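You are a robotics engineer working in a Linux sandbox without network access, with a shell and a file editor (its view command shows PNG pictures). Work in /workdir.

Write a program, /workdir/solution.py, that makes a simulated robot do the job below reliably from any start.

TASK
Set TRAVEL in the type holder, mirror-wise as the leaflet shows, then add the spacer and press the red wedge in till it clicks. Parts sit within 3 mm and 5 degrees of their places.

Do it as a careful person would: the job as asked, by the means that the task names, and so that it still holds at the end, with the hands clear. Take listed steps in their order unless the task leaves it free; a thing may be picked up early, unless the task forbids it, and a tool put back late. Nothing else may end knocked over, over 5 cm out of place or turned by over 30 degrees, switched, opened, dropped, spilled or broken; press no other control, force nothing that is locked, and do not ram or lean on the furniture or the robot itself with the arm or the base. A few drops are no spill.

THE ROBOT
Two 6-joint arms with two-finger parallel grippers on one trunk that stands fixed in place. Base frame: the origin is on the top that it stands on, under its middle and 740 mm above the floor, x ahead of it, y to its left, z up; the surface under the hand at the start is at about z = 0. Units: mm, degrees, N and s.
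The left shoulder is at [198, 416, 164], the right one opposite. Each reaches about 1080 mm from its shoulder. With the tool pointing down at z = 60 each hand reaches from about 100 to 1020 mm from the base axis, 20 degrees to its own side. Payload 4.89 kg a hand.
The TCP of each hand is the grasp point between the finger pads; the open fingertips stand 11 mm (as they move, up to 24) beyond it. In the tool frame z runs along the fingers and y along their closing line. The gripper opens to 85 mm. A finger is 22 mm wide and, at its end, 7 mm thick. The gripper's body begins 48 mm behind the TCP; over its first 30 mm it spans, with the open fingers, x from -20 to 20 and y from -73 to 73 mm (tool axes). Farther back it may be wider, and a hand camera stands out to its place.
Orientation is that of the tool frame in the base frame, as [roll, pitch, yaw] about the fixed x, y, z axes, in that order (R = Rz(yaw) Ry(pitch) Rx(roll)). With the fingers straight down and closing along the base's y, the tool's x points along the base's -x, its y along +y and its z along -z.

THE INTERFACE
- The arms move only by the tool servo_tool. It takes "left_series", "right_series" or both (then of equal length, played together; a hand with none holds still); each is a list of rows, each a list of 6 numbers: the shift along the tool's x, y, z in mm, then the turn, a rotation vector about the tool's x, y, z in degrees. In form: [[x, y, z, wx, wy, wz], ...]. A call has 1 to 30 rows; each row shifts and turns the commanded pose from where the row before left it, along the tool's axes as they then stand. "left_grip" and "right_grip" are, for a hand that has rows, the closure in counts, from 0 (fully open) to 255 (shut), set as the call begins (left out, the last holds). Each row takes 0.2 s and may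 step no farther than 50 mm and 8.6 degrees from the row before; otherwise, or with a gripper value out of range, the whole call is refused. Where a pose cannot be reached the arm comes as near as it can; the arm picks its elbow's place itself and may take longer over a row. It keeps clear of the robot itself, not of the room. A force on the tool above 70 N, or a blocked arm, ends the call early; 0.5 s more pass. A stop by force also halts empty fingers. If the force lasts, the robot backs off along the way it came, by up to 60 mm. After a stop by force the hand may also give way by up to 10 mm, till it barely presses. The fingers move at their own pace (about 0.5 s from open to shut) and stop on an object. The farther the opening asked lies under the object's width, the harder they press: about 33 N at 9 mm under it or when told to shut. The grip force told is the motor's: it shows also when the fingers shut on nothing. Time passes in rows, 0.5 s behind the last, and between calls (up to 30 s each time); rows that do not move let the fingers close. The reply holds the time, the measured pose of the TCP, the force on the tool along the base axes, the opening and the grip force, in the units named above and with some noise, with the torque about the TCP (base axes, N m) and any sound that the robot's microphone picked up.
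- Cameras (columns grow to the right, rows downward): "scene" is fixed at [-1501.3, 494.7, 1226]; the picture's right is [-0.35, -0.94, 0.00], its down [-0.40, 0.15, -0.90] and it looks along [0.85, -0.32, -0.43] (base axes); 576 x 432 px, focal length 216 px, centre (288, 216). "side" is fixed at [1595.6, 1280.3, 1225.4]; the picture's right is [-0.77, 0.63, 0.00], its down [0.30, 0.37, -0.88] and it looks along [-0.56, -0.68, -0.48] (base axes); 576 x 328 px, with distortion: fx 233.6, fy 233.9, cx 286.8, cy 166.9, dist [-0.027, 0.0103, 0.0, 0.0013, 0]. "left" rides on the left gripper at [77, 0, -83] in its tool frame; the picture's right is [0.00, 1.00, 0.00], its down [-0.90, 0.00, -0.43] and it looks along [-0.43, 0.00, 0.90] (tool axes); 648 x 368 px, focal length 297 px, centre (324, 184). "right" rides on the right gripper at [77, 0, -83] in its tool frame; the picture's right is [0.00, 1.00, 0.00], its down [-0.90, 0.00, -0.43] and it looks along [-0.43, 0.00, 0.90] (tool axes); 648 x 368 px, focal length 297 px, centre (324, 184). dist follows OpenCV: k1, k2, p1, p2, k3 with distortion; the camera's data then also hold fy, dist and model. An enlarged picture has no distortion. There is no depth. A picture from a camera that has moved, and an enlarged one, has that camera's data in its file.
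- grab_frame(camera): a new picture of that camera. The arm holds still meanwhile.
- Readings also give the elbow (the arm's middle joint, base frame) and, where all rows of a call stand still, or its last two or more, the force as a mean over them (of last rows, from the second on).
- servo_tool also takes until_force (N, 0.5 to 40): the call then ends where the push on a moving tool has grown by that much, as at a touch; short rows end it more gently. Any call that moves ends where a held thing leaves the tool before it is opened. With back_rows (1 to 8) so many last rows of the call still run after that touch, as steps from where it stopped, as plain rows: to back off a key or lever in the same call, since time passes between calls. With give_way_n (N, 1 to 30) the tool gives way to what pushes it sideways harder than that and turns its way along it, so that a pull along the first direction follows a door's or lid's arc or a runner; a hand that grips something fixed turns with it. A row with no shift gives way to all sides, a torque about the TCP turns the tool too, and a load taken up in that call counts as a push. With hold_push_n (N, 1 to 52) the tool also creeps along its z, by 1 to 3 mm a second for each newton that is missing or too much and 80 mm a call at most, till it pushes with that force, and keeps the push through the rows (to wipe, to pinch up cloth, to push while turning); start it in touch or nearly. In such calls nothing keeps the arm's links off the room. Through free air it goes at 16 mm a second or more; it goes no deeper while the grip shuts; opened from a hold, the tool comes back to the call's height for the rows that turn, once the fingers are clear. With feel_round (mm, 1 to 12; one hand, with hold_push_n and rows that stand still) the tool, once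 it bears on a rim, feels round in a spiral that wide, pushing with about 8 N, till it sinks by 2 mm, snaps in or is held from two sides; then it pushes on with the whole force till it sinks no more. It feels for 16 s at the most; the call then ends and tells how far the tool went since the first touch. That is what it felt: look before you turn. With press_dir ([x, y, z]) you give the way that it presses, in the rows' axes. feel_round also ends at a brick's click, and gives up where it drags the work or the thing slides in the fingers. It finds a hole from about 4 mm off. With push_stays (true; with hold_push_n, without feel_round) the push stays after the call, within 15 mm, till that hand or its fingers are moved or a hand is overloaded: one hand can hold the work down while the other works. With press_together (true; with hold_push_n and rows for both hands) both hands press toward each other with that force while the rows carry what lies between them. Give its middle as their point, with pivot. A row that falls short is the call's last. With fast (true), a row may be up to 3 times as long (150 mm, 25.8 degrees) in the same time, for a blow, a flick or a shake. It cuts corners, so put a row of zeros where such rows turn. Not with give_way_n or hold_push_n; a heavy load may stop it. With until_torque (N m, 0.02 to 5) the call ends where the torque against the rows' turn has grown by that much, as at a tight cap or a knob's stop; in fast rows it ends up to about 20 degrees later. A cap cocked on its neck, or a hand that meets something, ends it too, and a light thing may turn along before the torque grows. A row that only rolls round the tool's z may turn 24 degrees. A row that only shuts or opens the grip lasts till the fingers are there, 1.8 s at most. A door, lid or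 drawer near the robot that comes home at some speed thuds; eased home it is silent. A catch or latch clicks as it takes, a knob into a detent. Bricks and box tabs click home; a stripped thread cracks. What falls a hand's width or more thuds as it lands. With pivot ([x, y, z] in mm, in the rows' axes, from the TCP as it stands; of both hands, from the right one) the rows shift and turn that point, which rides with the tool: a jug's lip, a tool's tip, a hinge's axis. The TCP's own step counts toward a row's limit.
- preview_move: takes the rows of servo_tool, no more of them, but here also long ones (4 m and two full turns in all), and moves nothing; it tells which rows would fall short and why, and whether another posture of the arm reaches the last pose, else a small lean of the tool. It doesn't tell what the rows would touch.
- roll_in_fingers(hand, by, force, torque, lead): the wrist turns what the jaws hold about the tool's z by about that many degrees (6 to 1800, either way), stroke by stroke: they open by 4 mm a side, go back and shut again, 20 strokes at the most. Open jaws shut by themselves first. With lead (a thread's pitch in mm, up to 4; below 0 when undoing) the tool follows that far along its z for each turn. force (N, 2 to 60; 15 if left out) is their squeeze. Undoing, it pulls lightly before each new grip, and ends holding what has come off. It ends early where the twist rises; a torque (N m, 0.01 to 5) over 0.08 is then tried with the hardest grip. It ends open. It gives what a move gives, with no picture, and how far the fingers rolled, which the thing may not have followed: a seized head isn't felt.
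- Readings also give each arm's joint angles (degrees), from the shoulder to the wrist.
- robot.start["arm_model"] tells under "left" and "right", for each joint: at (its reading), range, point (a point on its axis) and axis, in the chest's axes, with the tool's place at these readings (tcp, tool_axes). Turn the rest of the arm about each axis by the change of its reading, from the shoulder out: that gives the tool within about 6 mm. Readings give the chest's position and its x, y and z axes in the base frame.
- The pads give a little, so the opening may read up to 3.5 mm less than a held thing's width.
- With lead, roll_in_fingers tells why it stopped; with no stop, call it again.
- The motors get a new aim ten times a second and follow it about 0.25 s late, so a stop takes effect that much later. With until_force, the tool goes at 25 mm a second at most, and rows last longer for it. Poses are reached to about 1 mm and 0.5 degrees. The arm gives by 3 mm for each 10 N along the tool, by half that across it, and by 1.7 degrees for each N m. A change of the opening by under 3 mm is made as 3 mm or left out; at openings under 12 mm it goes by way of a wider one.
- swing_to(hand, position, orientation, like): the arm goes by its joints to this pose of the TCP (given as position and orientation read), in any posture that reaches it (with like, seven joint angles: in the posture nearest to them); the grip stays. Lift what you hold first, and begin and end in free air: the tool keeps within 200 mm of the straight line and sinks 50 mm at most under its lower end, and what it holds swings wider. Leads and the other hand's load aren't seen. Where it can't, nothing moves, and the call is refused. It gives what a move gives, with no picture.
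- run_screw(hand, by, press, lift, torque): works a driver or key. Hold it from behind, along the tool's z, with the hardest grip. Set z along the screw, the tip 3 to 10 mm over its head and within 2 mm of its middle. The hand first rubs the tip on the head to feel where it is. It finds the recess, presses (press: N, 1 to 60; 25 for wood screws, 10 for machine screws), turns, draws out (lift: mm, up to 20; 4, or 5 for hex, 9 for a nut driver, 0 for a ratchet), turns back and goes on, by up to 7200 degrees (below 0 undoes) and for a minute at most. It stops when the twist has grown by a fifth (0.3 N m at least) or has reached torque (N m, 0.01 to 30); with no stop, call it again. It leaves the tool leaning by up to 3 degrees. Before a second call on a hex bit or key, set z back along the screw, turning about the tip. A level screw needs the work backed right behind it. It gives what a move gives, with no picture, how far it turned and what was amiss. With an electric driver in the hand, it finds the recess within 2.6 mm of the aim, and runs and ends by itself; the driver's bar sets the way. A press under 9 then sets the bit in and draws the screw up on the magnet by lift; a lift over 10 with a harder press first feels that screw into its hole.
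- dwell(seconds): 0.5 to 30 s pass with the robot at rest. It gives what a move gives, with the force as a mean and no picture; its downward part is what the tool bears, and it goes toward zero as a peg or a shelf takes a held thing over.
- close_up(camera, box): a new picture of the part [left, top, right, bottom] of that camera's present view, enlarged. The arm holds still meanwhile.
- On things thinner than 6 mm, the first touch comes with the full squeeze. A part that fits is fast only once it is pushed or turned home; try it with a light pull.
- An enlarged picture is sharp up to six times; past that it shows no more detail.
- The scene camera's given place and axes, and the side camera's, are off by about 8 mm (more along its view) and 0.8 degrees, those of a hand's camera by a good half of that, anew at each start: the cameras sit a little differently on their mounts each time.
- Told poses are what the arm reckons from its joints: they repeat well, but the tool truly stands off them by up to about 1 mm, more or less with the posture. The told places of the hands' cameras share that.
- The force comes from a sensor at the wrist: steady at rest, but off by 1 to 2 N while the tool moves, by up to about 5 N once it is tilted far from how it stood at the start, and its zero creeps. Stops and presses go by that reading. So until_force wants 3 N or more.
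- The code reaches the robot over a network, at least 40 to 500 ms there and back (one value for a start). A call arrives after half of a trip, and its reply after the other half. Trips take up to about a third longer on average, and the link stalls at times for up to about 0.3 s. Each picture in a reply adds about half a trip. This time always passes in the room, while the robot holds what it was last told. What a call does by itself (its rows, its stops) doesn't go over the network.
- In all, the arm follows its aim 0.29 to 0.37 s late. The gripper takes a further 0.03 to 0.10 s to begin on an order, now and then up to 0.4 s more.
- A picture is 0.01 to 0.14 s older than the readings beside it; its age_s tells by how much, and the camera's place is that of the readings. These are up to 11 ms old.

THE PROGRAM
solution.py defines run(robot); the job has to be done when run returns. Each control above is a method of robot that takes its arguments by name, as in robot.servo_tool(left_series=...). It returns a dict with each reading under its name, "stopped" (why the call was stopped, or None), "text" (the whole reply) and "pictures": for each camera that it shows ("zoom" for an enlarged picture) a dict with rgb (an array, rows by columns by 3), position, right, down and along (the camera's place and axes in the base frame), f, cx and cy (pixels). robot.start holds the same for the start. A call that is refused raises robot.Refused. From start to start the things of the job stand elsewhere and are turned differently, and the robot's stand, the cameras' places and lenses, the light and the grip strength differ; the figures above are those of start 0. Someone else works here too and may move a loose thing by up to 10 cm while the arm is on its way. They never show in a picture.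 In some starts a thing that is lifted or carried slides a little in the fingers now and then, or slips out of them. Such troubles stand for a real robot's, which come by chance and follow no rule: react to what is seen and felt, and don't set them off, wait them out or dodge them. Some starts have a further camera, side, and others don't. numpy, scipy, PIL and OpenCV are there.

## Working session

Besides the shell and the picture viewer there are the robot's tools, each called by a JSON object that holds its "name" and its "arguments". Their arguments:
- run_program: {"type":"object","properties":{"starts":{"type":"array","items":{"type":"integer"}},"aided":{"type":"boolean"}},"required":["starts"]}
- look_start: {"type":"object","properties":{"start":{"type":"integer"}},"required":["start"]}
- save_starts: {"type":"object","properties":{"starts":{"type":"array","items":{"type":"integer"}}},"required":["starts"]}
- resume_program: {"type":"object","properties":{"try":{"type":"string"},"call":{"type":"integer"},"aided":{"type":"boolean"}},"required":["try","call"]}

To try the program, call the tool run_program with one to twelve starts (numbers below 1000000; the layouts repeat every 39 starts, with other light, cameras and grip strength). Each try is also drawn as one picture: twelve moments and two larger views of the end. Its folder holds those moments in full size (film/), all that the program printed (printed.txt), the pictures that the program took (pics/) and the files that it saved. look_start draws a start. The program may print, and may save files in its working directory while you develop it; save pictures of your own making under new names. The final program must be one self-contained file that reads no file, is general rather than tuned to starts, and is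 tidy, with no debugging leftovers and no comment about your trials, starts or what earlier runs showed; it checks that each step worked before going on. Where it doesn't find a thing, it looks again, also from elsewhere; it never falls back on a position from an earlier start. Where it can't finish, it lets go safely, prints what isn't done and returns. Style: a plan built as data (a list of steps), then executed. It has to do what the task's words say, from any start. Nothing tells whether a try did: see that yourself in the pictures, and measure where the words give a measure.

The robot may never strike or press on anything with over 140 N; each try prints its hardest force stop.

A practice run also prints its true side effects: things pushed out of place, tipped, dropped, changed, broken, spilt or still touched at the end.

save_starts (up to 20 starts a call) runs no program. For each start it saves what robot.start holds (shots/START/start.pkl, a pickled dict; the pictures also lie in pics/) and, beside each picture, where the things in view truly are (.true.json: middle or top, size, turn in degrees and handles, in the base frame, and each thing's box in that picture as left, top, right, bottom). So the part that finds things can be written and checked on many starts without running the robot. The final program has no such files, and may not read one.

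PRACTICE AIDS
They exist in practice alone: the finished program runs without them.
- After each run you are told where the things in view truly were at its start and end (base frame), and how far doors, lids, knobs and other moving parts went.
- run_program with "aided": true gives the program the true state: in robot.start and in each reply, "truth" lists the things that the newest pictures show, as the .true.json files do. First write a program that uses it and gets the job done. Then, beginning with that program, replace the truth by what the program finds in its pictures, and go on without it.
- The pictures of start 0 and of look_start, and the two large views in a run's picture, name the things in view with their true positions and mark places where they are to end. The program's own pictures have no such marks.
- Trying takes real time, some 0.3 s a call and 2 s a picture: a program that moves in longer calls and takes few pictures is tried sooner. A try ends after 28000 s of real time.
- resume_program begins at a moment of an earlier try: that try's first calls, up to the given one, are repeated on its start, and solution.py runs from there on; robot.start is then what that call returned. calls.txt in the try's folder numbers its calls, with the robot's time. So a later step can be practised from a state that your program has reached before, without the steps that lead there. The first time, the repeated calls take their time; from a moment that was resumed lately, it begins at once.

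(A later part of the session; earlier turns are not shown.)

```bash
cd /workdir && wc -l src/* && ls runs | tail -30 && cat build.sh && cat src/a_geom.py src/b_kin.py
```

```text
  274 src/a_geom.py
  147 src/b_kin.py
  414 src/c_vision.py
  146 src/d_scene.py
  159 src/e_arm.py
  186 src/f_plan.py
  220 src/g_look.py
  278 src/h_job.py
 1824 total
028_start23
028_start24
028_start27
028_start35
029_start2
029_start4
029_start5
029_start6
029_start8
029_start9
030_start11
030_start12
030_start14
030_start15
030_start16
030_start6
030_start8
030_start9
031_start17
031_start18
031_start20
031_start21
031_start22
031_start25
031_start26
031_start28
031_start29
031_start30
031_start31
031_start33
#!/bin/bash
# ./build.sh [dev/trace.py [RUN CALL]]
cd /workdir; cat src/*.py $1 > solution.py; [ -n "$2" ] && echo "RESUME=('$2',$3)" >> solution.py; python -m py_compile solution.py && echo built
"""Set TRAVEL mirror-wise in the type holder, add the spacer and press the wedge home.

Units are mm, degrees and N.  A pose is a 4 x 4 matrix in the base frame.  The holder's
frame lies in the middle of its rim, x toward the handle, z up.  A part's frame lies in the
middle of its foot and has the holder's axes once the part is set.
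"""
import contextlib
import functools
import itertools
from collections import Counter, namedtuple

import cv2
import numpy as np
from scipy import ndimage
from scipy.optimize import least_squares
from scipy.spatial import ConvexHull
from scipy.spatial.distance import cdist
from scipy.spatial.transform import Rotation

WORD = 'TRAVEL'
UP = np.array([0.0, 0.0, 1.0])


class Trouble(Exception):
    """A step did not work out."""


class Hindered(Trouble):
    """Something kept the arm from its aim, and would do so again."""


class OutOfReach(Hindered):
    """The arm fell short of its aim."""


class Impasse(Trouble):
    """A search all over the table, or through all grips, came to nothing."""


# ---------------------------------------------------------------- poses

def pose(rotation=np.eye(3), position=(0, 0, 0)):
    result = np.eye(4)
    result[:3, :3], result[:3, 3] = rotation, position
    return result


def turn(axis, degrees):
    """The pose that turns about x, y or z."""
    c, s = np.cos(np.radians(degrees)), np.sin(np.radians(degrees))
    i, j = {'x': (1, 2), 'y': (2, 0), 'z': (0, 1)}[axis]
    result = np.eye(4)
    result[i, i], result[i, j], result[j, i], result[j, j] = c, -s, s, c
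    return result


def shift(x, y, z):
    return pose(position=(x, y, z))


def twist(six):
    """The pose for a shift and a rotation vector."""
    return pose(Rotation.from_rotvec(six[3:6], degrees=True).as_matrix(), six[:3])


def difference(a, b):
    """Shift and rotation vector from pose a to pose b, in a's axes."""
    step = np.linalg.inv(a) @ b
    return np.r_[step[:3, 3], Rotation.from_matrix(step[:3, :3]).as_rotvec(degrees=True)]


def is_near(a, b, distance, angle):
    six = difference(a, b)
    return np.linalg.norm(six[:3]) < distance and np.linalg.norm(six[3:]) < angle


def nudged(start, six):
    """The pose shifted, and turned about its own origin, in base axes."""
    return pose(twist(six)[:3, :3] @ start[:3, :3], start[:3, 3] + six[:3])


def apply(frame, points):
    return np.asarray(points, float) @ frame[:3, :3].T + frame[:3, 3]


def raised(start, height):
    return shift(0, 0, height) @ start


def unit(vector):
    return vector / np.linalg.norm(vector)


def angle_between(a, b):
    return np.degrees(np.arccos(np.clip(np.dot(a, b), -1, 1)))


def tool_pose(position, heading, pitch=0.0):
    """Fingers down, the camera toward the heading, the fingertips swung its way by pitch."""
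    return shift(*position) @ turn('z', heading) @ turn('x', 180) @ turn('y', pitch)


def box_corners(low, high):
    return np.array(list(itertools.product(*zip(low, high))), float)


# ---------------------------------------------------------------- the things of the job

RIM_HEIGHT = 37.0
CHANNEL_DEPTH = 11.0
CHANNEL_HEAD = 57.9
CASE_FLOOR = 5.0
BODY_DEPTH = 17.0
BODY_HEIGHT = 22.0
RELIEF = 2.0
HOLDER_BOXES = (
    ((-69.9, -16.1, -17), (69.9, 16.1, 0)),
    ((-63, -26, -37), (63, 26, -8)),
    ((-12, -48, -37), (12, 48, -29)),
    ((69, -4, -13), (84, 4, -4)),
    ((82, -11, -20), (152, 11, 2)),
)

# Body width and the outline of the raised letter seen from above, in tenths of a mm.
GLYPHS = {
    'T': (15.3, [[-67, 67, -67, 30, -58, 30, -53, 56, -16, 56, -16, -56, -38, -60, -38, -67,
                 38, -67, 38, -60, 16, -56, 16, 56, 53, 56, 58, 30, 67, 30, 67, 67]]),
    'R': (16.35, [[72, 67, -12, 67, -25, 63, -41, 54, -49, 36, -48, 16, -37, 0, -23, -8, -59, -57,
                   -72, -60, -72, -67, -28, -67, 7, -11, 24, -11, 24, -56, 8, -60, 8, -67, 72, -67,
                   72, -60, 56, -56, 56, 56, 72, 60],
                  [-10, 52, 4, 56, 24, 56, 24, 1, -2, 2, -14, 10, -18, 20, -18, 39]]),
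    'A': (16.9, [[-15, 67, -65, -57, -75, -60, -75, -67, -13, -67, -13, -60, -28, -56, -15, -23,
                  37, -23, 50, -56, 33, -60, 33, -67, 75, -67, 75, -60, 65, -57, 16, 67],
                 [11, 46, 32, -11, -11, -11]]),
    'V': (15.85, [[-70, 67, -70, 60, -58, 57, -7, -67, 7, -67, 60, 57, 70, 60, 70, 67, 13, 67,
                   13, 60, 26, 56, -10, -27, -44, 57, -32, 60, -32, 67]]),
    'E': (14.85, [[-56, 67, -56, 33, -46, 33, -42, 56, 13, 56, 13, 7, -23, 7, -27, 21, -37, 21,
                   -37, -19, -27, -19, -23, -5, 13, -5, 13, -56, -47, -55, -55, -29, -65, -29,
                   -63, -67, 65, -67, 65, -60, 48, -56, 48, 56, 65, 60, 65, 67]]),
    'L': (14.35, [[-7, 67, -7, 60, 13, 56, 13, -56, -44, -56, -53, -27, -62, -27, -59, -67,
                   62, -67, 62, -60, 45, -56, 45, 56, 62, 60, 62, 67]]),
}


class Edges:
    """Points along a thing's edges, with their directions and the two faces that meet there."""

    def __init__(self, lines, spacing, fewest=0):
        rows = []
        for a, b, face_1, face_2, bright_left in lines:
            a, b = np.array(a, float), np.array(b, float)
            length = np.linalg.norm(b - a)
            count = max(int(length / spacing), fewest)
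            rows += [np.r_[a + (b - a) * (k + 0.5) / count, (b - a) / length, face_1, face_2, bright_left]
                     for k in range(count)]
        rows = np.array(rows)
        self.points, self.directions, self.faces_1, self.faces_2 = np.split(rows[:, :12], 4, axis=1)
        self.bright_left = rows[:, 12]


def ring(points):
    return zip(points, np.roll(points, -1, axis=0))


def outline_lines(outline, height, hole=False):
    """The edges of a level face that is brighter than what lies round it."""
    if (cv2.contourArea(np.float32(outline), oriented=True) < 0) != hole:
        outline = outline[::-1]
    return [((*a, height), (*b, height), UP, UP, 1) for a, b in ring(outline)]


def hull_lines(corners):
    """The edges of the convex body with these corners."""
    hull = ConvexHull(corners)
    normals = hull.equations[:, :3]
    return [(*hull.points[np.intersect1d(*hull.simplices[[k, j]])], normals[k], normals[j], 0)
            for k, others in enumerate(hull.neighbors) for j in others if j > k and normals[k] @ normals[j] < 0.9999]


def prism(profile):
    """The corners of an (x, z) profile drawn out over the channel's width."""
    return np.array([(x, side * BODY_DEPTH / 2, z) for x, z in profile for side in (-1, 1)])


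class Part:
    """A letter, the spacer or the wedge: its shape and its place in the holder."""

    def __init__(self, name, profile, head, outlines=(), alike=(np.eye(4),), chamfered=None):
        self.name, self.outlines, self.alike = name, outlines, alike
        self.profile = np.array(profile, float)
        self.width, self.body_height = np.ptp(self.profile, axis=0)
        self.height = self.body_height + (RELIEF if outlines else 0)
        self.middle = np.array([0, 0, self.body_height / 2])
        self.place = shift(head - self.width / 2, 0, -CHANNEL_DEPTH)
        self.corners = prism([(x, z and self.height) for x, z in profile])
        self.faces = [unit(np.array([b[1] - a[1], 0, a[0] - b[0]])) for a, b in ring(self.profile)]
        self.faces += [np.array([0.0, side, 0.0]) for side in (-1, 1)]
        self.closings = [face for face in self.faces if not (outlines and face[2])
                         and any(face @ other < -0.999 for other in self.faces)]
        lattice = itertools.product(*[np.arange(low + 0.5, high, 1.5) for low, high
                                      in zip(self.corners.min(0), self.corners.max(0))])
        self.inner = np.array([(x, y, z) for x, y, z in lattice
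                               if cv2.pointPolygonTest(np.float32(self.profile), (x, z), False) > 0])
        lines = hull_lines(prism(chamfered or profile))
        self.body_edges, self.plain = Edges(lines, 2.0), self.plain_faces()
        for k, outline in enumerate(outlines):
            lines += outline_lines(outline, self.height, hole=k > 0)
        self.edges = Edges(lines, 1.5)

    def plain_faces(self):
        """Each face that bears no letter, with points over its middle."""
        faces = np.array(self.faces)
        depth, plain = (prism(self.profile) @ faces.T).max(0) - self.inner @ faces.T, []
        for k, face in enumerate(faces):
            if not (self.outlines and face[2] > 0):
                under = (depth[:, k] < 1.6) & (np.delete(depth, k, axis=1).min(1) > 1.9)
                plain.append((face, self.inner[under] + np.outer(depth[under, k], face)))
        return plain

    def resting(self, face, x, y, yaw, support):
        """The pose with that face down on a level support, the middle over (x, y)."""
        axis = np.cross(face, -UP)
        size = np.linalg.norm(axis)
        axis = axis / size if size > 1e-6 else np.array([0.0, 1.0, 0.0])
        lying = turn('z', yaw) @ twist(np.r_[0, 0, 0, axis * angle_between(face, -UP)])
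        middle = apply(lying, self.middle)
        return shift(x - middle[0], y - middle[1], support - self.lowest(lying)) @ lying

    def swivelled(self, at, yaw):
        """The pose turned about the upright through the part's middle."""
        return nudged(at @ shift(*self.middle), (0, 0, 0, 0, 0, yaw)) @ shift(*-self.middle)

    def lowest(self, at):
        return apply(at, self.corners)[:, 2].min()

    def face_down(self, at):
        return int(np.argmin(np.array(self.faces) @ at[2, :3]))

    def relief(self, step):
        """Level points over the letter's face and how much of each the letter covers."""
        fine = 0.05
        size = np.round(np.array([self.width - 0.6, BODY_DEPTH - 0.6]) / step).astype(int)
        canvas = np.zeros(np.round(size[::-1] * step / fine).astype(int), np.float32)
        centre = np.array(canvas.shape[::-1]) / 2 - 0.5
        cv2.fillPoly(canvas, [np.round(o / fine + centre).astype(np.int32) for o in self.outlines], 1.0)
        x, y = np.meshgrid(*[(np.arange(n) - (n - 1) / 2) * step for n in size])
        cover = cv2.resize(canvas, tuple(size), interpolation=cv2.INTER_AREA)
        return np.dstack([x, y, np.full_like(x, self.height)]), cover


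def make_parts():
    """The parts in the order of the leaflet, from the handle's end on."""
    def block(width, height):
        return [(-width / 2, 0), (width / 2, 0), (width / 2, height), (-width / 2, height)]

    parts, head = [], CHANNEL_HEAD
    for letter in WORD:
        width, outlines = GLYPHS[letter]
        outlines = [np.reshape(o, (-1, 2)) / 10 for o in outlines]
        parts.append(Part(letter, block(width, BODY_HEIGHT), head, outlines))
        head -= width
    parts.append(Part('spacer', block(12, 20), head, alike=(np.eye(4), turn('z', 180))))
    wedge = [(-1.7, 0), (6.75, 0), (6.75, 22), (-6.75, 22)]
    parts.append(Part('wedge', wedge, head - 12, chamfered=[wedge[0], (5.25, 0), (6.75, 1.5), *wedge[2:]]))
    return parts


SPACER_OVER = shift(0, 0, 20) @ turn('y', 180)
SPACER_BEVELS = Edges(hull_lines([(x * (6 - inset), y * (8.5 - inset), z) for x in (-1, 1) for y in (-1, 1)
                                  for inset, z in ((0.6, -0.25), (0, 0.35), (0, 19.95), (0.3, 20.25))]), 1.0, fewest=6)
RIM_CORNERS = np.array([(-1, -1, 0), (1, -1, 0), (1, 1, 0), (-1, 1, 0)]) * (69.85, 16.05, 0)
RIM_EDGES = Edges(outline_lines(RIM_CORNERS[:, :2], 0), 3.0, fewest=30)


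# ---------------------------------------------------------------- the robot's build

ARM_FOOT = np.array([60.0, -420.0, 164.0])
SIDE_OFFSET, UPPER_ARM, FOREARM, WRIST, HAND = 134.0, 425.0, 392.0, 100.0, 242.0
JOINT_RANGE = np.array([(-170, 170), (-50, 100), (12, 162), (-60, 265), (10, 170), (-168, 168)])
MIRROR = {'right': np.eye(4), 'left': np.diag([1.0, -1.0, 1.0, 1.0])}
CAMERA = np.array([77.0, 0.0, -83.0])
CAMERA_PITCH = 25.6
CAMERA_POSE = shift(*CAMERA) @ turn('y', -CAMERA_PITCH) @ turn('z', 90)
FOCAL, PICTURE_SIZE = 297.0, np.array([648.0, 368.0])
PAD_WIDTH, PAD_THICKNESS, PAD_ROUNDING = 22.0, 7.0, 4.5
FULL_OPENING = 85.0
PARKED = {'left': tool_pose((-300, 700, 380), 330), 'right': tool_pose((400, -300, 400), 180)}

# Each link as a row of balls: its frame, its two ends, the number of balls and their radius.
LINKS = (
    (0, (0, 0, -140), (0, 0, 0), 4, 80),
    (0, (0, 50, 0), (0, 155, 0), 3, 78),
    (1, (0, 137, -370), (0, 137, -60), 7, 63),
    (1, (0, 0, 0), (0, 150, 0), 4, 42),
    (2, (0, 7, -330), (0, 7, -60), 6, 50),
    (2, (0, 0, 0), (0, 134, 0), 3, 71),
    (3, (0, 0, -280), (0, 0, -100), 5, 62),
    (3, (80, 0, -100), (80, 0, -100), 1, 22),
    (3, (0, 0, -50), (0, 0, 0), 2, 38),
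)
BALL_FRAMES = np.concatenate([[frame] * count for frame, _, _, count, _ in LINKS])
BALL_PLACES = np.concatenate([np.linspace((*a, 1), (*b, 1), count) for _, a, b, count, _ in LINKS])
BALL_RADII = np.concatenate([[radius] * count for _, _, _, count, radius in LINKS])
TRUNK_BALLS, FOREARM_BALLS, HAND_BALLS, LIMB_BALLS = slice(0, 14), slice(18, 27), slice(24, None), slice(0, 27)
UNDERSIDE = np.array([apply(turn('z', heading) @ turn('y', slope), (0.85, 0, 0))
                      for heading in range(0, 360, 45) for slope in (0, 40, 75)])


def tip_reach(opening):
    """How far the fingertips stand beyond the TCP."""
    return np.interp(opening, (0, 18, 25, 31, 45, 65, 85), (23.9, 24.2, 23.8, 23.3, 21.4, 17.4, 10.8))


def finger_hulls(opening):
    """Corner sets, in the tool frame, of the pads, their backs and their links."""
    gap, tip, hulls = opening / 2, tip_reach(opening), []
    for side in (-1, 1):
        pad = box_corners((-11, gap, tip - 38), (11, gap + PAD_THICKNESS, tip))
        back = box_corners((-7.5, gap + 6, tip - 38), (7.5, gap + 13.5, tip - 6))
        link = np.r_[box_corners((-14, gap, tip - 45), (14, gap + 24, tip - 36)),
                     box_corners((-20, 5, -78), (20, 73, -60))]
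        hulls += [corners * (1, side, 1) for corners in (pad, back, link)]
    return hulls


def pad_points(opening, spacing):
    """Points over a pad's face with its rounded corners, as (x, 0, z) in the tool frame."""
    half = PAD_WIDTH / 2
    x, back = np.meshgrid(np.linspace(-half, half, int(PAD_WIDTH / spacing) + 1), np.arange(0, 30, spacing))
    outward = np.maximum(np.abs(x) - half + PAD_ROUNDING, 0)
    back = back + PAD_ROUNDING - np.sqrt(PAD_ROUNDING ** 2 - outward ** 2)
    return np.column_stack([x.ravel(), 0 * x.ravel(), tip_reach(opening) - back.ravel()])


@functools.lru_cache(None)
def hand_points(opening):
    """Points over the outside of the whole hand, in the tool frame."""
    def shell(low, high, spacing=11):
        points = np.array(list(itertools.product(*[np.linspace(a, b, int((b - a) / spacing) + 2)
                                                   for a, b in zip(low, high)])))
        return points[(np.isclose(points, low) | np.isclose(points, high)).any(1)]

    gap, tip = opening / 2, tip_reach(opening)
    finger = np.vstack([pad_points(opening, 4.4) + (0, gap + y, 0) for y in (0, PAD_THICKNESS)]
                       + [shell((-7.5, gap + 13, tip - 30), (7.5, gap + 13.5, tip - 6), 7),
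                          shell((-14, gap, tip - 45), (14, gap + 24, tip - 36))])
    body = [(44 * np.cos(a), 44 * np.sin(a), z) for a in np.radians(range(0, 360, 18)) for z in range(-80, -300, -20)]
    links = shell((-20, -73, -78), (20, 73, -48))
    links[:, 1] *= 1 - (1 - opening / FULL_OPENING) * np.interp(links[:, 2], (-78, -48), (0.15, 0.45))
    camera, plug = shell((59, -28, -126), (103, 28, -72)), shell((-57, -20, -122), (-35, 20, -80))
    return np.vstack([finger, finger * (1, -1, 1), body, links, camera, plug])


def looking_at(point, distance, heading, pitch):
    """The tool's pose that puts the point in the middle of its camera's picture."""
    tool = tool_pose((0, 0, 0), heading, pitch)
    return shift(*(point - apply(tool @ CAMERA_POSE, (0, 0, distance)))) @ tool


def arm_frames(joints):
    """Shoulder, elbow, wrist and the tool's pose of an arm built like the right one."""
    j1, j2, j3, j4, j5, j6 = joints
    shoulder = shift(*ARM_FOOT) @ turn('z', j1)
    elbow = shoulder @ turn('y', j2) @ shift(0, 0, UPPER_ARM)
    wrist = elbow @ turn('y', j3) @ shift(0, 0, FOREARM)
    tool = (wrist @ turn('y', -j4) @ shift(WRIST, SIDE_OFFSET, 0) @ turn('x', 90 - j5)
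            @ turn('y', 180) @ turn('z', j6) @ shift(0, 0, HAND))
    return shoulder, elbow, wrist, tool


def tool_at(side, joints):
    return MIRROR[side] @ arm_frames(joints)[3] @ MIRROR[side]


def joints_for(side, tool):
    """The joint angles for a tool pose, elbow up and wrist outward; out of their range if it is beyond reach."""
    tool = MIRROR[side] @ tool @ MIRROR[side]
    tool_x, tool_z = tool[:3, 0], tool[:3, 2]
    centre = tool[:3, 3] - HAND * tool_z - ARM_FOOT
    j1 = np.arctan2(centre[1], centre[0]) - np.arcsin(min(SIDE_OFFSET / np.hypot(*centre[:2]), 1))
    j1 = (j1 + np.pi) % (2 * np.pi) - np.pi
    out, across = np.array([np.cos(j1), np.sin(j1), 0]), np.array([-np.sin(j1), np.cos(j1), 0])
    lean = np.arctan2(-tool_z @ out, -tool_z[2])
    link = np.cos(lean) * out - np.sin(lean) * UP
    wrist = centre - WRIST * link
    ahead, above = wrist @ out, wrist[2]
    bend = np.clip((ahead ** 2 + above ** 2 - UPPER_ARM ** 2 - FOREARM ** 2) / (2 * UPPER_ARM * FOREARM), -1, 1)
    j3 = np.arccos(bend)
    j2 = np.arctan2(ahead, above) - np.arctan2(FOREARM * np.sin(j3), UPPER_ARM + FOREARM * bend)
    j5 = np.pi / 2 - np.arcsin(np.clip(tool_z @ across, -1, 1))
    j6 = np.arctan2(-link @ -tool[:3, 1], -link @ tool_x)
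    return np.degrees([j1, j2, j3, j2 + j3 - lean, j5, j6])


def arm_balls(side, joints):
    frames = MIRROR[side] @ np.array(arm_frames(joints))
    return np.einsum('nij,nj->ni', frames[BALL_FRAMES], BALL_PLACES)[:, :3]


OTHER_ARM = {'left': arm_balls('right', joints_for('right', PARKED['right'])),
             'right': arm_balls('left', joints_for('left', PARKED['left']))}


def from_uprights(points):
    """Each point's distance from the head's leaning mast and from the arms' feet."""
    x, y, z = points.T
    mast = np.hypot(x - np.interp(z, (70, 700), (6, -142)), y) - np.interp(z, (55, 100), (49, 14))
    foot = np.hypot(x - ARM_FOOT[0], np.abs(y) + ARM_FOOT[1]) - 84
    return np.minimum(mast, np.maximum(foot, z - 120))


def self_margin(side, balls, hand):
    """How far an arm, given by its balls and its hand's points, keeps from the robot itself, the other arm parked."""
    radii = BALL_RADII
    own = cdist(balls[HAND_BALLS], balls[TRUNK_BALLS]) - radii[HAND_BALLS, None] - radii[TRUNK_BALLS]
    other = cdist(balls, OTHER_ARM[side]) - radii[:, None] - radii
    hand_to_trunks = [cdist(hand, arm[TRUNK_BALLS]) - (radii[TRUNK_BALLS] - 6) for arm in (balls, OTHER_ARM[side])]
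    forearm = from_uprights(balls[FOREARM_BALLS]) - radii[FOREARM_BALLS]
    return min(margins.min() for margins in (own, other, *hand_to_trunks, forearm, from_uprights(hand)))
```

```bash
cd /workdir && cat src/c_vision.py
```

```text
# ---------------------------------------------------------------- seeing

MOUNT_DOUBT = np.array([4.0, 4.0, 6.0, 0.6, 0.6, 0.6])
TABLE_GREEN = 0.09


def sample(image, pixels):
    """The image's values at these pixels, zero outside."""
    flat = np.float32(pixels).reshape(-1, 2)
    grid = np.resize(flat, (len(flat) // 512 + 1, 512, 2))
    values = cv2.remap(image, grid, None, cv2.INTER_LINEAR).reshape(-1, *image.shape[2:])
    return values[:len(flat)].reshape(*pixels.shape[:-1], *image.shape[2:])


def greenness(tone):
    return tone[..., 1] - (tone[..., 0] + tone[..., 2]) / 2


def redness(tone):
    return tone[..., 0] - tone[..., 1]


def yellowness(tone):
    return (tone[..., 0] + tone[..., 1]) / 2 - tone[..., 2]


class Picture:
    """A picture of a hand's camera.  It follows later changes of that camera's correction."""

    def __init__(self, data, side, correction, tool, opening):
        self.rgb = np.ascontiguousarray(data['rgb'], np.uint8)
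        self.tone = np.log(self.rgb + np.float32(25))
        self.told = pose(np.column_stack([data['right'], data['down'], data['along']]), data['position'])
        self.focal, self.centre = data['f'], np.array([data['cx'], data['cy']]) - 0.5
        self.side, self.correction, self.tool, self.slopes = side, correction, tool, {}
        self.in_view = 1 - self.silhouette(apply(tool, hull) for hull in finger_hulls(opening))
        self.in_view[:2] = self.in_view[-2:] = self.in_view[:, :2] = self.in_view[:, -2:] = 0

    @property
    def camera(self):
        return self.told @ twist(self.correction)

    def project(self, points, camera=None):
        camera = self.camera if camera is None else camera
        local = (points - camera[:3, 3]) @ camera[:3, :3]
        return self.centre + self.focal * local[..., :2] / np.maximum(local[..., 2:], 1)

    def on_level(self, pixels, height):
        camera = self.camera
        flat = (pixels - self.centre) / self.focal
        rays = np.concatenate([flat, np.ones_like(flat[..., :1])], axis=-1) @ camera[:3, :3].T
        return camera[:3, 3] + rays * (height - camera[2, 3]) / np.minimum(rays[..., 2:], -0.05)

    def scale(self, point):
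        """Pixels to the mm at that point."""
        camera = self.camera
        return self.focal / max((point - camera[:3, 3]) @ camera[:3, 2], 20)

    def shows(self, points):
        return sample(self.in_view, self.project(points)) > 0.9

    def silhouette(self, hulls):
        mask, camera = np.zeros(self.rgb.shape[:2], np.float32), self.camera
        for hull in hulls:
            if ((hull - camera[:3, 3]) @ camera[:3, 2]).min() > 10:
                cv2.fillConvexPoly(mask, cv2.convexHull(self.project(hull, camera).round().astype(np.int32)), 1.0)
        return mask

    def past_robot(self):
        """Where the view is not blocked by the fingers or the arms."""
        own = arm_balls(self.side, joints_for(self.side, self.tool))
        balls = apply(np.linalg.inv(self.camera), np.vstack([own[LIMB_BALLS], OTHER_ARM[self.side][LIMB_BALLS]]))
        tangents = np.sqrt(np.maximum((balls ** 2).sum(1) - np.tile(BALL_RADII[LIMB_BALLS], 2) ** 2, 0))
        rays = np.dstack([(self.pixels() - self.centre) / self.focal, np.ones_like(self.in_view)])
        return self.in_view * (rays / np.linalg.norm(rays, axis=2, keepdims=True) @ balls.T < tangents).all(2)

    def green(self):
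        return cv2.blur(greenness(self.tone), (3, 3)) > TABLE_GREEN

    def wooden(self):
        """Where the picture has the colour of the type case; the table tells the camera's colour cast."""
        yellow = cv2.blur(yellowness(self.tone), (5, 5))
        return np.float32(yellow > 0.08 + (np.median(yellow[self.green]) if self.green.any() else 0))

    def pixels(self):
        return np.dstack(np.indices(self.in_view.shape)[::-1])

    def changes(self, before, height):
        """Where the picture differs from an earlier one from the same place."""
        then = sample(cv2.blur(before.tone, (3, 3)), before.project(self.on_level(self.pixels(), height)))
        now = cv2.blur(self.tone, (3, 3))
        return np.maximum(now - cv2.dilate(then, None), cv2.erode(then, None) - now).max(-1) > 0.15

    def slope(self, blur):
        """The gradient of whichever colour changes most, as the height of a step."""
        blur = max(0.8, round(blur * 2) / 2)
        if blur not in self.slopes:
            smooth = cv2.GaussianBlur(self.rgb / np.float32(130), (0, 0), blur)
            both = np.stack([cv2.Sobel(smooth, -1, *order, ksize=1) for order in ((1, 0), (0, 1))], axis=-1)
            strongest = (both ** 2).sum(-1).argmax(-1)[..., None, None]
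            self.slopes[blur] = np.take_along_axis(both, strongest, 2)[:, :, 0] * np.float32(1.25 * blur)
        return self.slopes[blur]

    def edge_view(self, edges, at):
        """The edge points that face the camera: their numbers, pixels and normals."""
        camera, points = self.camera, apply(at, edges.points)
        toward = (camera[:3, 3] - points) @ at[:3, :3]
        toward /= np.linalg.norm(toward, axis=1, keepdims=True)
        facing = np.maximum((toward * edges.faces_1).sum(1), (toward * edges.faces_2).sum(1)) > 0.15
        pixels = self.project(points, camera)
        along = self.project(points + edges.directions @ at[:3, :3].T, camera) - pixels
        length = np.linalg.norm(along, axis=1)
        shown = np.flatnonzero(facing & (length > 0.3 * length.max()) & (sample(self.in_view, pixels) > 0.9))
        return shown, pixels[shown], along[shown, ::-1] * (1, -1) / length[shown, None]

    def edges_found(self, edges, at, reach, hidden):
        """Where the edges show within reach: model points, pixels, normals and the steps' heights."""
        shown, pixels, normals = self.edge_view(edges, at)
        keep = ~hidden(apply(at, edges.points[shown]), self.camera[:3, 3])
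        shown, pixels, normals = shown[keep], pixels[keep], normals[keep]
        scale = self.scale(at[:3, 3])
        offsets = np.linspace(-1, 1, 41)
        span = max(reach * scale, 1.5)
        trail = pixels[:, None] + span * offsets[:, None] * normals[:, None]
        steps = (sample(self.slope(0.12 * scale), trail) * normals[:, None]).sum(-1)
        steps = np.where(edges.bright_left[shown, None] > 0, steps, np.abs(steps))
        peaks = np.zeros_like(steps)
        peaks[:, 1:-1] = steps[:, 1:-1] * (steps[:, 1:-1] >= np.maximum(steps[:, :-2], steps[:, 2:]))
        best = (np.minimum(peaks, 0.3 + 0.1 * peaks) * (1 - 0.6 * offsets ** 2)).argmax(1)
        rows = np.arange(len(shown))
        return edges.points[shown], trail[rows, best], normals, peaks[rows, best]

    def faces_found(self, part, at, hidden):
        """For each plain face in good view: its colours, and at which of its points an edge shows."""
        eye = self.camera[:3, 3]
        for face, points in part.plain:
            points = apply(at, points)
            if angle_between(at[:3, :3] @ face, unit(eye - points.mean(0))) < 66:
                pixels = self.project(points[self.shows(points) & ~hidden(points, eye)])
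                if len(pixels) > 12:
                    slopes = sample(self.slope(0.25 * self.scale(points[0])), pixels)
                    yield sample(self.tone, pixels), np.linalg.norm(slopes, axis=1) > 0.05


FAINTEST_EDGE, EDGE_NOISE = 0.035, 0.5


class Fit(namedtuple('Fit', 'at found missing')):
    """A thing's pose, with the numbers of its edge points that showed there and that did not."""

    @property
    def share(self):
        return self.found / max(self.found + self.missing, 1)

    @property
    def evidence(self):
        return self.found - self.missing


def best_of(fits):
    return max(fits, key=lambda fit: fit.evidence)


def in_the_open(points, eye):
    """Which of the points are hidden where nothing stands about: none."""
    return np.zeros(len(points), bool)


def refine(pictures, edges, at, freedom, axes=np.eye(3), reaches=(1.5, 0.8, 0.6), hidden=in_the_open):
    """Fit a thing's pose to the pictures' edges; freedom is how far it may shift and turn in those axes."""
    pivot = pose(axes, apply(at, edges.points.mean(0)))
    local = np.linalg.inv(pivot) @ at
    free = np.flatnonzero(freedom)
    stiffness = np.array(freedom, float)[free] ** -2
    scales = [picture.scale(pivot[:3, 3]) for picture in pictures]
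    values = np.zeros(6)

    def misses(values, found):
        placed = pivot @ twist(values) @ local
        return np.concatenate([((picture.project(apply(placed, points)) - pixels) * normals).sum(1) / scale
                               for picture, scale, (points, pixels, normals, _) in zip(pictures, scales, found)])

    for reach in reaches:
        found = [picture.edges_found(edges, pivot @ twist(values) @ local, reach, hidden) for picture in pictures]
        strong = np.concatenate([steps for *_, steps in found]) > FAINTEST_EDGE
        if strong.sum() < 8:
            return Fit(at, 0, len(strong))
        miss = misses(values, found)
        slopes = np.column_stack([(misses(values + 0.01 * np.eye(6)[k], found) - miss) / 0.01 for k in free])
        change = np.zeros(len(free))
        for spread in np.array([1.0, 0.5, 0.3, 0.3]) * reach:
            weighted = slopes.T * strong / (1 + ((miss + slopes @ change) / spread) ** 2) / EDGE_NOISE ** 2
            change = -np.linalg.solve(weighted @ slopes + np.diag(stiffness),
                                      weighted @ miss + stiffness * values[free])
        values[free] += change
    in_place = strong & (np.abs(misses(values, found)) < max(0.35, 0.7 / min(scales)))
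    return Fit(pivot @ twist(values) @ local, in_place.sum(), (~in_place).sum())


def holder_guesses(picture):
    """Poses at which the picture's colours suggest the holder, the likeliest first."""
    step, level = 2.5, 20.0
    x, y = np.meshgrid(np.arange(-150, 900, step), np.arange(-450, 1050, step))
    pixels = picture.project(np.dstack([x, y, np.full_like(x, level)]))
    ground = np.clip(sample(greenness(picture.tone), pixels), -0.35, 0.12)
    u, v = np.meshgrid(*[np.arange(-70, 71) * step] * 2)
    best, best_yaw = np.full(ground.shape, -1.0), np.zeros(ground.shape)
    for yaw in range(0, 360, 6):
        along, across, _ = np.moveaxis(apply(turn('z', -yaw), np.dstack([u, v, 0 * u])), -1, 0)
        pattern = np.zeros(u.shape, np.float32)
        for (low, high), value in reversed(list(zip(HOLDER_BOXES, (-0.4, -1.0, -1.0, -0.4, -0.7)))):
            pattern[(along > low[0]) & (along < high[0]) & (across > low[1]) & (across < high[1])] = value
        pattern = cv2.GaussianBlur(pattern, (0, 0), 1.0) - cv2.GaussianBlur(pattern, (0, 0), 8.0)
        score = cv2.filter2D(ground, -1, pattern / np.linalg.norm(pattern))
        best_yaw[score > best] = yaw
        best = np.maximum(best, score)
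    rows, columns = np.nonzero(best == ndimage.maximum_filter(best, 41))
    for k in np.argsort(-best[rows, columns])[:3]:
        cell = rows[k], columns[k]
        yield shift(x[cell], y[cell], RIM_HEIGHT) @ turn('z', best_yaw[cell]), best[cell]


def search(pictures, edges, poses, span, step, ways=np.eye(3)[:2]):
    """Try each pose at shifts up to span along those ways; give them best first, each at its best shift."""
    shifts = np.array(list(itertools.product(np.arange(-span, span + 0.1, step), repeat=len(ways)))) @ ways
    middle = apply(poses[0], edges.points.mean(0))
    totals, counts = np.zeros((len(poses), len(shifts))), np.zeros((len(poses), 1))
    for picture in pictures:
        slope = picture.slope(0.55 * step * picture.scale(middle))
        field = slope / (np.linalg.norm(slope, axis=2, keepdims=True) + np.float32(0.12))
        moves = picture.project(middle + shifts) - picture.project(middle)
        for k, at in enumerate(poses):
            shown, pixels, normals = picture.edge_view(edges, at)
            agreement = np.einsum('snk,nk->sn', sample(field, pixels + moves[:, None]), normals)
            totals[k] += (agreement * np.where(edges.bright_left[shown] > 0, np.abs(agreement), agreement)).sum(1)
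            counts[k] += len(shown)
    scores = totals / (counts + 5)
    return [shift(*shifts[scores[k].argmax()]) @ poses[k] for k in np.argsort(-scores.max(1))]


def rim_in(picture, guess):
    """The rim's fit in this one picture."""
    at = search([picture], RIM_EDGES, [guess @ turn('z', yaw) for yaw in range(-6, 7, 2)], 16, 2)[0]
    return refine([picture], RIM_EDGES, at, (5, 5, 5, 1, 1, 3), reaches=(3, 1.5, 0.8))


def fit_camera(sightings, holder, doubt, correction):
    """Correct the camera's mount so that the sightings of the rim's corners agree; give the holder's pose.

    The holder may be off by doubt (mm).  A sighting that will not agree is taken off the list.
    """
    def placed(values):
        return nudged(holder, np.r_[values[6:9], 0, 0, values[9]])

    def misses(values):
        corners = apply(placed(values), RIM_CORNERS)
        return np.array([(picture.project(corners, picture.told @ twist(values)) - pixels).ravel()
                         / (1 + 0.2 * picture.scale(holder[:3, 3])) for picture, pixels in sightings])

    def residuals(values):
        return np.r_[misses(values).ravel() * 2, values[:6] / MOUNT_DOUBT, values[6:] / doubt,
                     (placed(values)[2, 3] - RIM_HEIGHT) / 0.3]

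    while True:
        values = least_squares(residuals, np.r_[correction, np.zeros(4)], loss='soft_l1', f_scale=1.5).x
        worst = np.abs(misses(values)).max(1)
        if worst.max() < 3 or len(sightings) == 1:
            correction[:] = values[:6]
            return placed(values)
        del sightings[worst.argmax()]


def coloured_like(part, tone, ground):
    """Where the colours are those of the part, given the colours of the ground round about."""
    if part.name == 'wedge':
        return (redness(tone) > 0.42) & (yellowness(tone) < 0.8 * redness(tone))
    if part.name == 'spacer':
        unlike = np.hypot(greenness(tone - ground), yellowness(tone - ground)) > 0.07
        return unlike & (np.abs(greenness(tone)) < 0.07) & (redness(tone) < 0.06) & (yellowness(tone) < 0.06)
    return (yellowness(tone) > np.maximum(yellowness(ground), 0.08) + 0.04) & (redness(tone) < 0.55 * yellowness(tone))


def spots(picture, part, height, covered):
    """Pixels at which the colours suggest such a part outside the covered hulls, the likeliest first."""
    scale = picture.scale(picture.on_level(PICTURE_SIZE / 2, height))
    shrink = min(1.0, 0.9 / scale)
    scale *= shrink
    small, free = (cv2.resize(image, None, fx=shrink, fy=shrink, interpolation=cv2.INTER_AREA)
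                   for image in (picture.rgb, picture.in_view * (1 - picture.silhouette(covered))))
    tone, ground = (np.log(image + np.float32(25))
                    for image in (cv2.GaussianBlur(small, (0, 0), 0.7), cv2.medianBlur(small, int(25 * scale) * 2 + 1)))
    alike = free * coloured_like(part, tone, ground)
    bare = np.maximum(1 - free, (greenness(tone) > TABLE_GREEN - 0.02) | (yellowness(tone) > 0.07))
    xx, xy, yy = (ndimage.gaussian_filter(alike, 8 * scale, order) for order in ((2, 0), (1, 1), (0, 2)))
    roundness = -(8 * scale) ** 2 * ((xx + yy) / 2 + np.hypot((xx - yy) / 2, xy))
    strength = roundness * (cv2.GaussianBlur(bare, (0, 0), 20 * scale) > 0.45)
    rows, columns = np.nonzero((strength == ndimage.maximum_filter(strength, int(24 * scale))) & (strength > 0.07))
    order = np.argsort(-strength[rows, columns])
    return (np.column_stack([columns, rows])[order] + 0.5) / shrink - 0.5


def judged(pictures, part, fit, hidden):
    """The fit, marked down where the part's plain faces show another colour than theirs, or a letter."""
    faces = [face for picture in pictures for face in picture.faces_found(part, fit.at, hidden)]
    if not faces:
        return fit
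    tone = np.median(np.vstack([tones for tones, _ in faces]), axis=0)
    looks = 'wedge' if greenness(tone) < -0.12 else 'letter' if yellowness(tone) > 0.23 else 'spacer'
    if looks != ('letter' if part.outlines else part.name):
        return Fit(fit.at, 0, np.inf)
    return fit._replace(missing=fit.missing + sum(edges.sum() for _, edges in faces)) if part.outlines else fit


def best_fit(pictures, part, poses, hidden, freedom=(2, 2, 0.5, 0, 0, 8), **options):
    """The best fit that one of the poses leads to.  Pictures from several sides may disagree a little."""
    def fit_from(at):
        fit = refine(pictures, part.edges, at, freedom, hidden=hidden, **options)
        if len(pictures) > 1:
            singly = [refine([picture], part.edges, fit.at, (0.7, 0.7, 0.7, 0, 0, 0.7), hidden=hidden)
                      for picture in pictures]
            fit = Fit(fit.at, sum(one.found for one in singly), sum(one.missing for one in singly))
        return judged(pictures, part, fit, hidden)

    return best_of(map(fit_from, poses))


def match_resting(pictures, part, point, faces, support, hidden=in_the_open):
    """The best fit of the part near that point, turned any way, with one of these faces on the support."""
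    poses = []
    for face in faces:
        turned = [part.resting(face, *point[:2], yaw, support) for yaw in range(0, 360, 10)]
        likeliest = search(pictures, part.edges, turned, 8.75, 1.25)[:2]
        poses += likeliest + [part.swivelled(likeliest[0], 180)] * bool(part.outlines and not face[2])
    return best_fit(pictures, part, poses, hidden)


def match_tumbled(pictures, part, point, hidden):
    """The best fit of the part near that point, leaning any way."""
    halves = [np.eye(4)] + [turn(axis, 180) for axis in 'xyz']
    poses = [pose(rotation, point) for rotation in Rotation.random(6000, random_state=0).as_matrix()]
    if part.name != 'wedge':
        poses = poses[::4]
    poses = search(pictures, part.body_edges, [at @ shift(*-part.middle) for at in poses], 7.5, 2.5, np.eye(3))
    fits = [refine(pictures, part.body_edges, at, (4, 4, 4, 12, 12, 12), reaches=(3, 2, 1.2, 0.8), hidden=hidden)
            for at in poses[:40]]
    fit = best_of(judged(pictures, part, fit, hidden) for fit in fits)
    variants = [fit.at @ shift(*part.middle) @ quarter @ half @ shift(*-part.middle)
                for half in halves for quarter in (np.eye(4), turn('z', 90))]
    return best_fit(pictures, part, variants, hidden, (2, 2, 2, 6, 6, 6))


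def legibility(picture, part, at):
    """How well the face shows this letter where it agrees least: 1 at best, under 0.5 for another letter."""
    step = 0.25
    points, cover = part.relief(step)
    eye = apply(np.linalg.inv(at), picture.camera[:3, 3])
    under = points + (points - eye) * RELIEF / max(eye[2] - part.height, 1)
    used = (np.abs(under[..., :2]) < (part.width / 2 - 0.5, BODY_DEPTH / 2 - 0.5)).all(-1)
    used &= picture.shows(apply(at, points))
    with_walls = np.max([sample(cover, (points + depth * (under - points) - points[0, 0])[..., :2] / step)
                         for depth in (0, 0.5, 1)], axis=0)
    letter, ground = used & (cover > 0.9), used & (with_walls < 0.1)
    if min(letter.sum(), ground.sum()) < 0.12 * cover.size:
        return 0.0
    seen = sample(picture.rgb[..., 2].astype(np.float32), picture.project(apply(at, points)))
    dark, bright = np.median(seen[ground]), np.median(seen[letter])
    if bright < dark + 12:
        return 0.0
    seen = np.clip((seen - dark) / (bright - dark), 0, 1)
    least, most = (cv2.GaussianBlur(image, (0, 0), 0.7 / picture.scale(at[:3, 3]) / step) for image in (cover, with_walls))
    return 1 - np.abs(cv2.GaussianBlur(used * (seen - np.clip(seen, least, most)), (0, 0), 0.6 / step)).max()


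def bevel_fit(picture, at):
    """How well the spacer's bevels show at that pose.  The one round its foot is twice as wide as the other."""
    shown, pixels, normals = picture.edge_view(SPACER_BEVELS, at)
    moves = np.array(list(itertools.product(np.arange(-0.7, 0.71, 0.07), repeat=2))) * picture.scale(at[:3, 3])
    steps = np.abs(np.einsum('snk,nk->sn', sample(picture.slope(0), pixels + moves[:, None]), normals))
    heights = SPACER_BEVELS.points[shown, 2]
    return sum((steps / (steps + 0.06))[:, end].sum(1).max() / max(end.sum(), 30) for end in (heights < 2, heights > 18))


def right_end_up(pictures, part, at):
    """The pose, turned end over end if it is the spacer's and the bevels speak for that."""
    if part.name != 'spacer':
        return at
    poses = [refine([picture], part.edges, at, (1, 1, 1, 1, 1, 1)).at for picture in pictures]
    gains = [bevel_fit(picture, near @ SPACER_OVER) - bevel_fit(picture, near) for picture, near in zip(pictures, poses)]
    return at @ SPACER_OVER if sum(gains) > 0 else at


def match_held(picture, part, at, tool):
    """The best fit of a part that was gripped at that pose and may have slid between the pads since.

    One picture tells little about depth, so of all places along the line of sight it takes the likeliest: things slide down.
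    """
    middle, closing = apply(at, part.middle), tool[:3, 1]
    sight = middle - picture.camera[:3, 3]
    across = np.cross(closing, sight)
    plane = np.array([across / np.linalg.norm(across), closing / 3])
    for angles in ([0], range(-20, 21, 5)):
        poses = [nudged(at @ shift(*part.middle), np.r_[0, 0, 0, closing * angle]) @ shift(*-part.middle)
                 for angle in angles]
        fit = best_of(refine([picture], part.edges, near, (3, 1, 3, 0, 3, 0), tool[:3, :3], (1.5, 1, 0.8, 0.6))
                      for near in search([picture], part.edges, poses, 7.5, 1.25, plane)[:3] + [at])
        if fit.share > 0.8:
            break
    weighted = sight * (1, 1, 0.1)
    return fit._replace(at=shift(*sight * (weighted @ (middle - apply(fit.at, part.middle))) / (weighted @ sight)) @ fit.at)
```

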